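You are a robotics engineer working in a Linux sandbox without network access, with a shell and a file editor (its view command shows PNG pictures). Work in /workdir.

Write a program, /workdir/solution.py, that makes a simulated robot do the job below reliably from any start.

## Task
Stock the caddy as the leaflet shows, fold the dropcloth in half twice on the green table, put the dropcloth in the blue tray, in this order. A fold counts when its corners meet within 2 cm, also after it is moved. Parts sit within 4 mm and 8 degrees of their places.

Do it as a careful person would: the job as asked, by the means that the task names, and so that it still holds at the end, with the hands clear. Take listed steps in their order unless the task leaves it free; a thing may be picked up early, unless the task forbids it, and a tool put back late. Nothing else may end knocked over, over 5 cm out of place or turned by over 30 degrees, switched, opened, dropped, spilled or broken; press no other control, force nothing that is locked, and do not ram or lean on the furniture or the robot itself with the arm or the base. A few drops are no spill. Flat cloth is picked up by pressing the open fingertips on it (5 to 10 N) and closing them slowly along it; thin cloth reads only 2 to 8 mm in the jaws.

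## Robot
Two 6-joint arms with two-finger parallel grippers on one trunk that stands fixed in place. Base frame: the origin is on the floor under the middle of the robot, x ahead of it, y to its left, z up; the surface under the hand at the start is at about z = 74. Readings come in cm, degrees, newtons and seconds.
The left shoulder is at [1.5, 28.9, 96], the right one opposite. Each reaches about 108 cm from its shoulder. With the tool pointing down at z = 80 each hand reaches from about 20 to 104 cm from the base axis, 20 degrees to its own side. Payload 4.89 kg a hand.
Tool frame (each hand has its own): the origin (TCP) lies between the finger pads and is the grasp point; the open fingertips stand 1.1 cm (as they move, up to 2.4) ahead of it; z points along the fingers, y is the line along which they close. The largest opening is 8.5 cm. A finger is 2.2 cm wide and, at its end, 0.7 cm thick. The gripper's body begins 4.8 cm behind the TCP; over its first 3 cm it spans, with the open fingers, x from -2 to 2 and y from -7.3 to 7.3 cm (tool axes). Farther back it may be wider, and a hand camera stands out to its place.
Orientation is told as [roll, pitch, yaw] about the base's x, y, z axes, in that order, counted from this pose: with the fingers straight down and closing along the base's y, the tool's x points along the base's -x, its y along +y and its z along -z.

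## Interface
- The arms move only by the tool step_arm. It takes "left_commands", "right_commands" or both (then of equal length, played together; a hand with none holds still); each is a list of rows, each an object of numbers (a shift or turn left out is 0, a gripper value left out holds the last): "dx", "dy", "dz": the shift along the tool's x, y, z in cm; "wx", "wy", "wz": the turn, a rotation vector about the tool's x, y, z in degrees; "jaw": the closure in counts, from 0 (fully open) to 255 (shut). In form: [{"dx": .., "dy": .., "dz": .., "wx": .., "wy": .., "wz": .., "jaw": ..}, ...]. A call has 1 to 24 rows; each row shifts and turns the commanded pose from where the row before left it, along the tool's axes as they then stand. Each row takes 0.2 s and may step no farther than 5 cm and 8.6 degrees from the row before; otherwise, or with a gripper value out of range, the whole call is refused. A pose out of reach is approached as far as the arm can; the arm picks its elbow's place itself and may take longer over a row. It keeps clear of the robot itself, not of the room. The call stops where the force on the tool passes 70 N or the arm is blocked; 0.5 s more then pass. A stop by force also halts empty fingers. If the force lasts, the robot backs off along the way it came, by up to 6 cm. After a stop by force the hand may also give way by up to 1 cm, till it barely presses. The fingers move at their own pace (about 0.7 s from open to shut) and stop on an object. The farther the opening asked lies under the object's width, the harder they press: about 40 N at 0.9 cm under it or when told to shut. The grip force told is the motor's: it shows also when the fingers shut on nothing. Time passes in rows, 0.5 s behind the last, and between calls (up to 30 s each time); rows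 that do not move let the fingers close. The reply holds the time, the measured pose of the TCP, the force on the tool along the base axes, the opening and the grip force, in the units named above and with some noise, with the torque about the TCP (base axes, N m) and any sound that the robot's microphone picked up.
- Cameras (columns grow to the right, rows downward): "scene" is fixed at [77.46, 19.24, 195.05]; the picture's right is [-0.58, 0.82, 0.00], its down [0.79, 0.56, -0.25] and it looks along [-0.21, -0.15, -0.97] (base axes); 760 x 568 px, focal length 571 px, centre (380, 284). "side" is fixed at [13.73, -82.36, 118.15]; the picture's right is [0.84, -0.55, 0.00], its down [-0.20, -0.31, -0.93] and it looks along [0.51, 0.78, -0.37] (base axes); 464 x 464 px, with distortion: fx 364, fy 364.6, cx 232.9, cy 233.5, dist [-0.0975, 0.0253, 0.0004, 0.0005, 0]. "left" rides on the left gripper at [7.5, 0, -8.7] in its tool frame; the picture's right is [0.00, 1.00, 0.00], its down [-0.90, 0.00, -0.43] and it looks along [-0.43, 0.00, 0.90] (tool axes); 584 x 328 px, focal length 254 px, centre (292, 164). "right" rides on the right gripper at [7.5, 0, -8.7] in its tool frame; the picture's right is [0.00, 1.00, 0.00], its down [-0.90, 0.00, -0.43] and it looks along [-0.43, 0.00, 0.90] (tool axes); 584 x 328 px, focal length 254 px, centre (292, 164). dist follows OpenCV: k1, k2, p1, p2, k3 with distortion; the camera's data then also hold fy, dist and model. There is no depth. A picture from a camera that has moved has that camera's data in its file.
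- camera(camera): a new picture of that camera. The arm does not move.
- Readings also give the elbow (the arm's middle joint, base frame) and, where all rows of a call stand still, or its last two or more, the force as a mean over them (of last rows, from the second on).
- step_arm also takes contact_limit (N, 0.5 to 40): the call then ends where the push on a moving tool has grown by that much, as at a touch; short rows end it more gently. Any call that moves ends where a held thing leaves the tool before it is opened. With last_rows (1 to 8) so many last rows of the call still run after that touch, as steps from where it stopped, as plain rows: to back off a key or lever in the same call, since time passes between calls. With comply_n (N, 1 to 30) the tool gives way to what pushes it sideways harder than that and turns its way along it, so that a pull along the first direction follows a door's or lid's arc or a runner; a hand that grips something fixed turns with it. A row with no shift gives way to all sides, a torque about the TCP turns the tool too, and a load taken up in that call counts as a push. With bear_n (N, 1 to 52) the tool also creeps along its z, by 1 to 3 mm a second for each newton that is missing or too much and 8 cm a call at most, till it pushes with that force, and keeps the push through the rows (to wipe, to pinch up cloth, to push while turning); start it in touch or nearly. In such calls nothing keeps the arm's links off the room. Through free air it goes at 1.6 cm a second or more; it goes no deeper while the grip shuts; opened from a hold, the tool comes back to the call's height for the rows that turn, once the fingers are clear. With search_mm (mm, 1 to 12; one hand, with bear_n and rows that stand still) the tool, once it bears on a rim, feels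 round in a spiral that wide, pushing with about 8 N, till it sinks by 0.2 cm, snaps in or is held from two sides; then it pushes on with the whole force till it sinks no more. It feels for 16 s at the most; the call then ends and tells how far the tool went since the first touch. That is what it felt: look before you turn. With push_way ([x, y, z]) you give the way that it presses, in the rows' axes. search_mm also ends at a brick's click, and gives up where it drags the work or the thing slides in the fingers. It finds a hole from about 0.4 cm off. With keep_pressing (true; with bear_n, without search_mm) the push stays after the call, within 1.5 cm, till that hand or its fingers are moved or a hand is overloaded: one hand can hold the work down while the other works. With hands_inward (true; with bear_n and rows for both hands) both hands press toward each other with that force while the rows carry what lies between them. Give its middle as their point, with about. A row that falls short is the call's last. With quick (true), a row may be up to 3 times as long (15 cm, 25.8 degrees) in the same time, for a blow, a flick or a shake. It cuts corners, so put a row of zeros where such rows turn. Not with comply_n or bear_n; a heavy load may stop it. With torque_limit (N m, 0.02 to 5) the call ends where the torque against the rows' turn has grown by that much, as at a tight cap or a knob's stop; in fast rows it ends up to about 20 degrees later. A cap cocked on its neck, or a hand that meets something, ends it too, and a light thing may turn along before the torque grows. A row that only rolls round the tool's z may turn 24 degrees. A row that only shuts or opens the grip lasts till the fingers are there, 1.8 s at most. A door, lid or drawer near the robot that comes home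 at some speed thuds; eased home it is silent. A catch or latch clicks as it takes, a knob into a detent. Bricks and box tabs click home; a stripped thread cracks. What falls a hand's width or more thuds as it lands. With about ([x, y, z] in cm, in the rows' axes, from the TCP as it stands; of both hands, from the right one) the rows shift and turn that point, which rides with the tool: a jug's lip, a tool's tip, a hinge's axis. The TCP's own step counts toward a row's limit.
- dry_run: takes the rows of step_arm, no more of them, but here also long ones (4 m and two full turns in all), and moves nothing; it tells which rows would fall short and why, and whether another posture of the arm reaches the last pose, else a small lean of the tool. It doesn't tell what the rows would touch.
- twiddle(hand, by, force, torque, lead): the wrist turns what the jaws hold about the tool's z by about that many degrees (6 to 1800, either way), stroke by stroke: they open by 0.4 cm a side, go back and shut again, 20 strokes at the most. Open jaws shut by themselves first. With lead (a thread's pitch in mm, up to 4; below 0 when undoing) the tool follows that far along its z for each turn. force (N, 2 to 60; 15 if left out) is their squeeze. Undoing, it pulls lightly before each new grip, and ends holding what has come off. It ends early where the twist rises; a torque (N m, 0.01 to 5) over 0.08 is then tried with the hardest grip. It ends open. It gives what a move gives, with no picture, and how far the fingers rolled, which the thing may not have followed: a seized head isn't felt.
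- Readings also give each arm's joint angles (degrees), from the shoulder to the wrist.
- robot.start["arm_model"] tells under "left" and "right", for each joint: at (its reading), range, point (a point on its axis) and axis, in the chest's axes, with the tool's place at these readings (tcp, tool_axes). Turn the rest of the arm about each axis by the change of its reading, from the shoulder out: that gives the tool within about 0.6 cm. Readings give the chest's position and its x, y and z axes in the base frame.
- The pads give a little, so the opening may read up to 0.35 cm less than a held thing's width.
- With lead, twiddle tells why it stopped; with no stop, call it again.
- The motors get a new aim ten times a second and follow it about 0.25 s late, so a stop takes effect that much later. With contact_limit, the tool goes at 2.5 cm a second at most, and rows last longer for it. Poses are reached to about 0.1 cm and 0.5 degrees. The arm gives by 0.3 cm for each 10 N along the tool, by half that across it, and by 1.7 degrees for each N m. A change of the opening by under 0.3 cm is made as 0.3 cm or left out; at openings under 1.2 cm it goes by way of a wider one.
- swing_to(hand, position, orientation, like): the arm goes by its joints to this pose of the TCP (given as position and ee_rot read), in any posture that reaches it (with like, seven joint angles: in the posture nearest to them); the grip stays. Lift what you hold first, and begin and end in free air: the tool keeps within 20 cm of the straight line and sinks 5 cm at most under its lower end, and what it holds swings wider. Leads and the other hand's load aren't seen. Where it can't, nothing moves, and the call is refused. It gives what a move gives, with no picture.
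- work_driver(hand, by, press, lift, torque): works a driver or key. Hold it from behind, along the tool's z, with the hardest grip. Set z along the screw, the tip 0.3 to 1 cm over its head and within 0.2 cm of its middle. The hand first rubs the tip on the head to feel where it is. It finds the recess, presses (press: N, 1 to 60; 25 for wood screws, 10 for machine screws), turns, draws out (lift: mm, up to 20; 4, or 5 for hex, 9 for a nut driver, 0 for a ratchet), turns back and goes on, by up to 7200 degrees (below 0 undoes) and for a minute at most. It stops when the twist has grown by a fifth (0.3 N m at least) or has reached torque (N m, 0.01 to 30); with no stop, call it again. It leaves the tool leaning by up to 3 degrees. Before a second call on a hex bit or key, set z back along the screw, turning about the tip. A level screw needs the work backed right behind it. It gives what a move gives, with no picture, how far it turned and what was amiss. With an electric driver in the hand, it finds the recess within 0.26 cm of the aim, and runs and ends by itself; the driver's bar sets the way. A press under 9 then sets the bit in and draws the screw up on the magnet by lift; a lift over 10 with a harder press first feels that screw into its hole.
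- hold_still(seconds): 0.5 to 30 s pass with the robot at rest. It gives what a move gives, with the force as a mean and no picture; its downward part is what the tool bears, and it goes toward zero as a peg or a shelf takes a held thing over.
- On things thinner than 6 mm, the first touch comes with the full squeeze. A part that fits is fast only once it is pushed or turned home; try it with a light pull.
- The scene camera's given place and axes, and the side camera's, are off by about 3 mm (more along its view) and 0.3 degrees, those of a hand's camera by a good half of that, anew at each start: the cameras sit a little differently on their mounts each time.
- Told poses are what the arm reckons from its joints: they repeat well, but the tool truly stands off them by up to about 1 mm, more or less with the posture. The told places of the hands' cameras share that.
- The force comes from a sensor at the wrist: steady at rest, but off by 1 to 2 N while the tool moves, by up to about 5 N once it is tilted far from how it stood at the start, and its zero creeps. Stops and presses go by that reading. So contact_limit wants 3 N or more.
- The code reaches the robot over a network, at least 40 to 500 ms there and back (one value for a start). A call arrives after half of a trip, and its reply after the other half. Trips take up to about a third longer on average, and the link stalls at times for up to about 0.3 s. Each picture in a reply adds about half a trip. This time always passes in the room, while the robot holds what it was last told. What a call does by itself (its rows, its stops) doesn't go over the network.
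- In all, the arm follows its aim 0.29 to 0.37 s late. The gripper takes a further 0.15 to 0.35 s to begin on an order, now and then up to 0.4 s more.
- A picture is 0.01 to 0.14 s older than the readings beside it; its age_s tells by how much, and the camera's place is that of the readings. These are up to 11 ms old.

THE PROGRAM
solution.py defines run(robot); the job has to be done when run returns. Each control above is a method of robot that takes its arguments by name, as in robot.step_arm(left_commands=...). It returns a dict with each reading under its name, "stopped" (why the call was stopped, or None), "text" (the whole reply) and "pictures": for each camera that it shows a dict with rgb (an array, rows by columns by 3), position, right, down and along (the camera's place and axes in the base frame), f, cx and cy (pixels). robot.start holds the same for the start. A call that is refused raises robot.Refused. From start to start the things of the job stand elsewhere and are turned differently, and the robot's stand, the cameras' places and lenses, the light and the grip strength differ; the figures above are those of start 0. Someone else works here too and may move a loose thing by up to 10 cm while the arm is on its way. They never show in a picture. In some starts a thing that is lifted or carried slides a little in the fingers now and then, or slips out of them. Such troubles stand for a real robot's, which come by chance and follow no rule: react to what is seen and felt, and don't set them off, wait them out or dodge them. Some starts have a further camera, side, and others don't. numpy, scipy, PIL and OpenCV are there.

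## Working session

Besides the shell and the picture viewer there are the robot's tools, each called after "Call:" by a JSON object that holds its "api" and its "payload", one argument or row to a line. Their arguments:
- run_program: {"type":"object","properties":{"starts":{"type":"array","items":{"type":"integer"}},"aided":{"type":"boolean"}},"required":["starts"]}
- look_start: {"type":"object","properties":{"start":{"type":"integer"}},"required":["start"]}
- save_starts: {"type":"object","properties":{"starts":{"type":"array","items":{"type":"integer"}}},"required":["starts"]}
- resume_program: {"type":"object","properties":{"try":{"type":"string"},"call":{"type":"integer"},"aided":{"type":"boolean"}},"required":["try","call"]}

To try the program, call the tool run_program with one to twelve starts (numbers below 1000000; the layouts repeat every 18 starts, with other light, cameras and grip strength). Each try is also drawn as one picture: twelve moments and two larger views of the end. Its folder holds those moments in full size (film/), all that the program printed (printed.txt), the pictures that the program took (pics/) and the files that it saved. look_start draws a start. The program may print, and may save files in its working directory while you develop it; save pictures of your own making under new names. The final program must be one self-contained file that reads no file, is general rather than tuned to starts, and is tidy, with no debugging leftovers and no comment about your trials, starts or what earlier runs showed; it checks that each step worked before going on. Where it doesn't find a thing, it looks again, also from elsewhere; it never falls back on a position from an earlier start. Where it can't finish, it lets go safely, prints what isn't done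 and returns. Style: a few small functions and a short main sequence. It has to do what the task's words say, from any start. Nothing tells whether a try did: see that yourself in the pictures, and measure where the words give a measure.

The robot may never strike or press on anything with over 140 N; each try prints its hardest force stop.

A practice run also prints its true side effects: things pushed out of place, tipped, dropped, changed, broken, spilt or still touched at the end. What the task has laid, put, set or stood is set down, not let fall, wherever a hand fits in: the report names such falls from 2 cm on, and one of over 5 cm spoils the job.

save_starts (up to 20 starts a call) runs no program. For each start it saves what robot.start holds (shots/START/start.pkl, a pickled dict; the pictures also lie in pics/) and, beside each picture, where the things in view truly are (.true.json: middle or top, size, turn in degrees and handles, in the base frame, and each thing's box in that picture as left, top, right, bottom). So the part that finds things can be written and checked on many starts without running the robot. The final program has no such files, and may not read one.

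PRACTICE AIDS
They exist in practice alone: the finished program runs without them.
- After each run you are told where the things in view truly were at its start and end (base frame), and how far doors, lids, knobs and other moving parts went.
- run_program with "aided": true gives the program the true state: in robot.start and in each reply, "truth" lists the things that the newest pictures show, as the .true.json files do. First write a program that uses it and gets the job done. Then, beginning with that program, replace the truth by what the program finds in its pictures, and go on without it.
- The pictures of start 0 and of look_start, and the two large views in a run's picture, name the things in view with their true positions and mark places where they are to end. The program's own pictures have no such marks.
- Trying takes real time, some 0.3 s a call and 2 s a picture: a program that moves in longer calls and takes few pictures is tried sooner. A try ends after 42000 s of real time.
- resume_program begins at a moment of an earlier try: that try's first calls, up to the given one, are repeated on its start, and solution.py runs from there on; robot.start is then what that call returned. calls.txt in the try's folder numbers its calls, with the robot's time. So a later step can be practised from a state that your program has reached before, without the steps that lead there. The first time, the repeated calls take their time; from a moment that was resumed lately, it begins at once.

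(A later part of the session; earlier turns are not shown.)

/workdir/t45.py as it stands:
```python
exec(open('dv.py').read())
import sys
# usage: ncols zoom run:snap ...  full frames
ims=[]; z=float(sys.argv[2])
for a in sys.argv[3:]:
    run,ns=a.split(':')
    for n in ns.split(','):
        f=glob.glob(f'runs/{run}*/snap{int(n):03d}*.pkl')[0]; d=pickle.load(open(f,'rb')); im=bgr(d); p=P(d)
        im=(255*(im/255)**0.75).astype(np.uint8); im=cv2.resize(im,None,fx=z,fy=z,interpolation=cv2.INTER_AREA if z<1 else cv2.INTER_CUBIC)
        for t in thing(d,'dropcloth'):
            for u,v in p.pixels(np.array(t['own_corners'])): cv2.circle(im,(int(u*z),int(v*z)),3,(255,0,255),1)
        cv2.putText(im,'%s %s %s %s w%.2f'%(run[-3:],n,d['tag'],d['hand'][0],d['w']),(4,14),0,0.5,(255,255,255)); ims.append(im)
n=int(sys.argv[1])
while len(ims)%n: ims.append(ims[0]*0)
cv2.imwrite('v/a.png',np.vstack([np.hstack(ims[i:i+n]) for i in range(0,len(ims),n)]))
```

Call:
{"api": "resume_program", "payload": {
  "try": "019_start95",
  "call": 462,
  "aided": true
}}

```text
start 95: the program ran to its end; ended at 692 s after 37 calls; force stops 0; side effects: none; picture: runs/021_start95/film.png
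truly, at the start (base frame, cm): sage sample pot middle [54.3, -43.7, 76.9], turned -60.0 degrees; brick sample pot middle [49.9, -19.4, 76.9], turned -24.0 degrees; slate sample pot middle [54.1, -52.4, 76.9], turned -120.0 degrees; trim sample pot middle [54.1, -32.0, 76.9], turned -66.0 degrees; mini roller sleeve middle [61.5, -49.2, 79.0], turned -62.0 degrees; mini roller sleeve middle [71.8, -45.0, 79.0], turned -177.0 degrees; painter tape roll middle [65.8, -6.6, 75.8], turned 95.0 degrees; wall filler bottle middle [63.8, -35.5, 79.0], turned -98.0 degrees; sanding block middle [63.4, -54.8, 77.3], turned -92.0 degrees; dropcloth middle [51.5, 9.8, 76.6], its own corners [[45.7, 11.3, 74.1], [58.4, -1.3, 76.8], [50.4, 14.7, 81.8], [47.2, 24.0, 74.1]], 17% lying open; green table top [60.5, 5.0, 74.0], turned -90.0 degrees; blue tray top [48.2, 49.1, 74.4], turned -101.0 degrees; paint caddy middle [39.0, -38.0, 77.0], turned -90.0 degrees; leaflet middle [85.2, -35.0, 97.3], turned -90.0 degrees
truly, at the end (base frame, cm): sage sample pot middle [34.4, -28.5, 77.8], turned -61.0 degrees; brick sample pot middle [34.5, -34.8, 77.8], turned 12.0 degrees; slate sample pot middle [34.5, -41.1, 77.8], turned -159.0 degrees; trim sample pot middle [34.5, -47.7, 77.8], turned -105.0 degrees; mini roller sleeve middle [40.0, -28.2, 79.9], turned -62.0 degrees; mini roller sleeve middle [45.7, -28.2, 79.9], turned -176.0 degrees; painter tape roll middle [43.1, -37.8, 76.7], turned 61.0 degrees; wall filler bottle middle [43.0, -38.0, 79.9], turned -98.0 degrees; sanding block middle [42.9, -48.0, 78.2], turned -90.0 degrees; dropcloth middle [47.4, 48.2, 75.1], its own corners [[37.1, 38.7, 76.7], [36.1, 39.4, 75.1], [35.8, 39.5, 75.2], [36.1, 39.4, 75.6]],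 24% lying open; green table top [60.5, 5.0, 74.0], turned -90.0 degrees; blue tray top [48.2, 49.1, 74.4], turned -101.0 degrees; blue tray middle [48.2, 49.1, 76.0], turned -101.0 degrees; paint caddy middle [39.0, -38.0, 77.0], turned -90.0 degrees
pressed z 75.75 F 10.6
closed w 1.24 g 41 F 13.9 
lifted w 0.67 (34.1 -20.3 0.1) (33.1 -19.4 0.1) (33.1 -20.1 0.2) (33.0 -20.2 0.5) nearest [1.02 0.71 0.33 0.33] max 1.3
drawn (33.3 -12.1 0.1) (32.4 -11.2 0.1) (32.3 -11.7 0.2) (32.3 -11.8 0.6) nearest [1.08 0.52 0.41 0.41] max 1.3
at -16 (34.7 16.1 0.1) (33.9 17.1 0.1) (33.8 16.7 0.2) (33.7 16.6 0.6) nearest [1.09 0.42 0.42 0.42] max 1.3
at -8 (35.5 24.0 0.1) (34.8 25.0 0.1) (34.6 24.6 0.2) (34.5 24.6 0.6) nearest [1.09 0.46 0.41 0.41] max 1.3
at 3 (36.9 35.5 0.8) (35.9 36.0 3.8) (35.6 36.2 4.0) (35.6 35.9 4.3) nearest [3.2  0.41 0.41 0.42] max 3.8
at 7 (37.1 38.7 2.7) (36.1 39.4 1.1) (35.8 39.5 1.2) (36.1 39.4 1.7) nearest [1.58 0.33 0.33 0.59] max 2.1
C (37.1 38.7 2.7) (36.1 39.4 1.1) (35.8 39.5 1.2) (36.1 39.4 1.6) nearest [1.64 0.33 0.33 0.5 ] max 2.1
```

```bash
cd /workdir; python3 t45.py 3 1.1 021:1,2,3,4; grep '^  >' runs/021_start95/log.txt | cut -c1-140
```

```text
  > take_hold2 l 11 [41.24, 3.14, 77.15] [-2.5, -0.1, -0.2] F [0.9, 1.6, 0.8] w 6.95 0.1 t 651.9 22 
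  > take_hold2 l 5 [41.23, 3.17, 75.78] [-2.6, -0.1, -0.2] F [0.3, 2.8, 4.1] w 6.99 0.3 t 654.3 42 
  > nudge l 3 [41.24, 3.15, 75.76] [-2.5, -0.1, -0.1] F [-1.4, 3.2, 8.3] w 7.03 2.4 t 656.0 70 
  > nudge l 3 [41.24, 3.14, 75.75] [-2.3, -0.1, -0.1] F [-2.0, 3.6, 10.6] w 7.03 3.8 t 657.6 92 
  > take_hold2 l 16 [41.26, 0.0, 76.66] [-2.5, -0.4, -0.3] F [0.8, 6.3, 13.9] w 1.24 40.9 t 663.5 191 
  > take_hold2 l 3 [41.21, -0.05, 78.65] [-2.4, -0.2, -0.2] F [0.9, 2.1, -0.2] w 0.67 36.4 t 666.8 244 
  > lead l 4 [41.22, 7.81, 79.92] [0.0, 0.0, -3.4] F [0.3, 1.0, 0.3] w 0.67 36.7 t 669.6 283 
  > lead l 11 [45.16, 33.35, 82.92] [-0.3, 0.2, -11.0] F [0.3, 2.2, -0.2] w 0.67 37.5 t 673.8 346 
  > lead l 4 [46.73, 41.27, 82.91] [-0.3, 0.2, -11.0] F [0.4, 1.3, 0.6] w 0.67 36.9 t 676.6 391 
  > lead l 5 [48.82, 52.06, 78.89] [-0.3, 0.2, -11.0] F [0.3, 1.3, 0.2] w 0.67 37.2 t 679.6 441 
  > lead l 2 [49.7, 56.49, 77.51] [-0.4, 0.1, -11.0] F [0.7, 1.0, 3.7] w 0.67 37.2 t 682.0 482 
  > carry_test l 1 [49.6, 56.46, 77.44] [-0.3, 0.1, -11.0] F [0.5, 2.3, 0.2] w 3.19 0.0 t 684.2 529 
  > carry_test l 7 [49.68, 56.43, 89.39] [-0.2, 0.1, -11.0] F [0.6, 1.7, 0.3] w 3.19 0.0 t 687.0 568 
  > look_down l 2 [49.64, 56.46, 92.46] [-0.2, 0.1, -11.0] F [0.1, 1.7, -0.1] w 3.19 0.1 t 689.1 576 
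  > look_down l 3 [54.37, 49.05, 95.47] [0.1, 15.2, -0.2] F [0.7, 2.5, 0.7] w 1.47 0.0 t 691.5 585 
```

View /workdir/v/a.png

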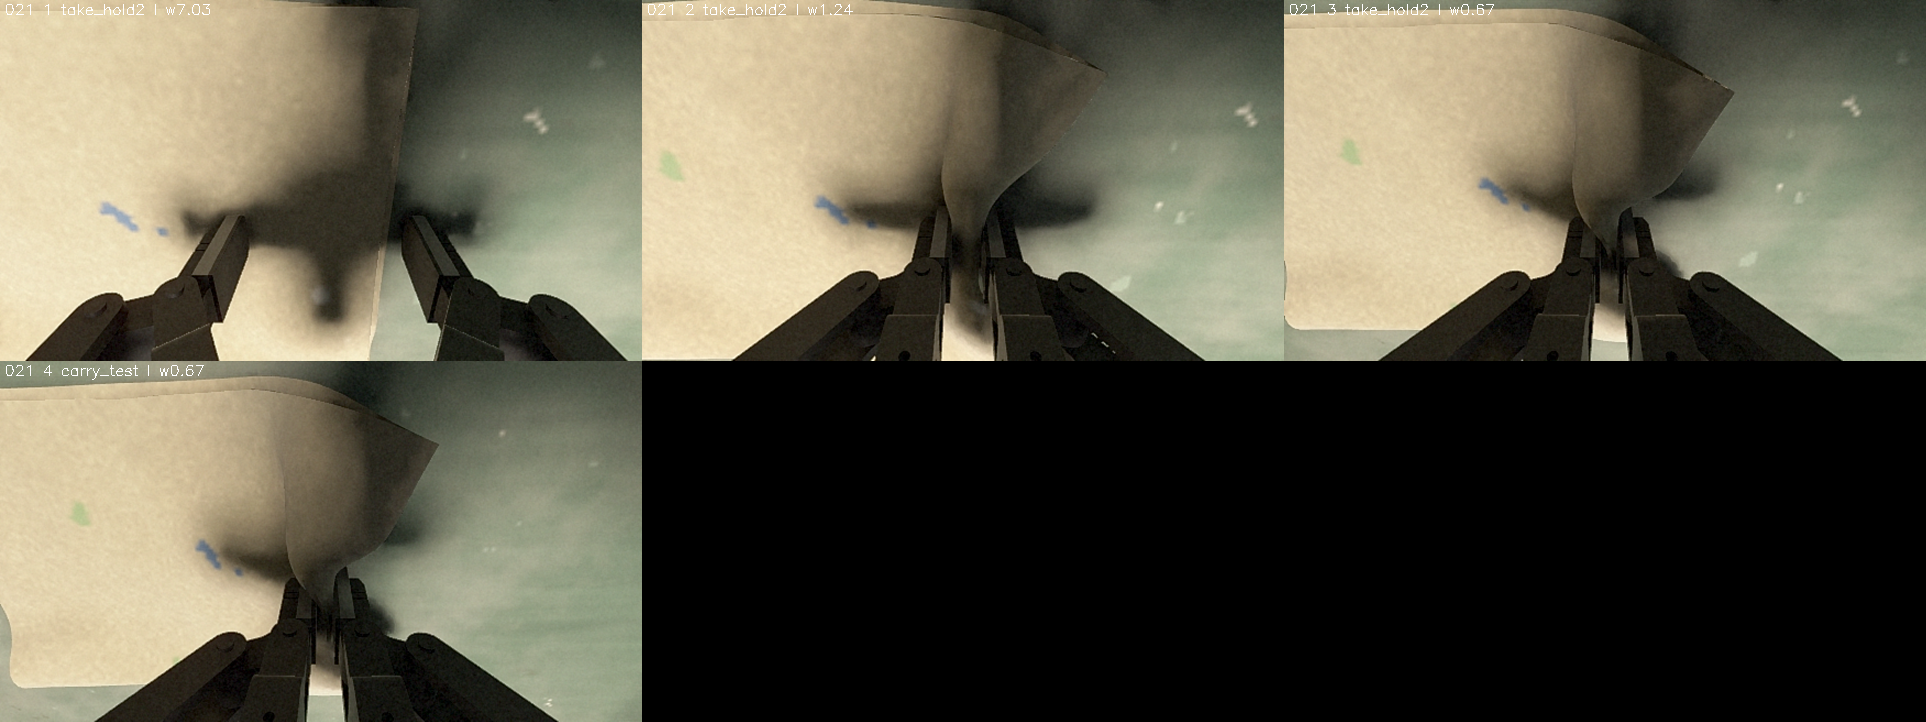

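```bash
cd /workdir && ls && wc -l src/*.py
```

```text
base.py
build.py
dev.py
ds.py
dv.py
err.pkl
fake.py
lay.py
lay2.py
layouts.pkl
mont.py
old_p6_v2.py
old_p6_v3.py
old_p6_v4.py
old_p6_v5.py
old_p6_v6.py
pics
plan.py
runs
shots
solution.py
src
start0
t1.py
t10.py
t11.py
t12.py
t13.py
t14.py
t15.py
t16.py
t17.py
t18.py
t19.py
t2.py
t20.py
t21.py
t22.py
t23.py
t24.py
t25.py
t26.py
t27.py
t28.py
t29.py
t29b.py
t3.py
t30.py
t31.py
t32.py
t33.py
t34.py
t35.py
t36.py
t37.py
t38.py
t39.py
t4.py
t40.py
t41.py
t42.py
t43.py
t44.py
t45.py
t46.py
t5.py
t6.py
t7.py
t8.py
t9.py
v
vis.py
x1.py
x2.py
x3.py
x4.py
x5.py
xc.py
  272 src/p1_core.py
  151 src/p2_vision.py
  171 src/p3_parts.py
  357 src/p4_stock.py
  149 src/p5_sheet.py
  421 src/p6_cloth.py
    8 src/p9_main.py
 1529 total
```

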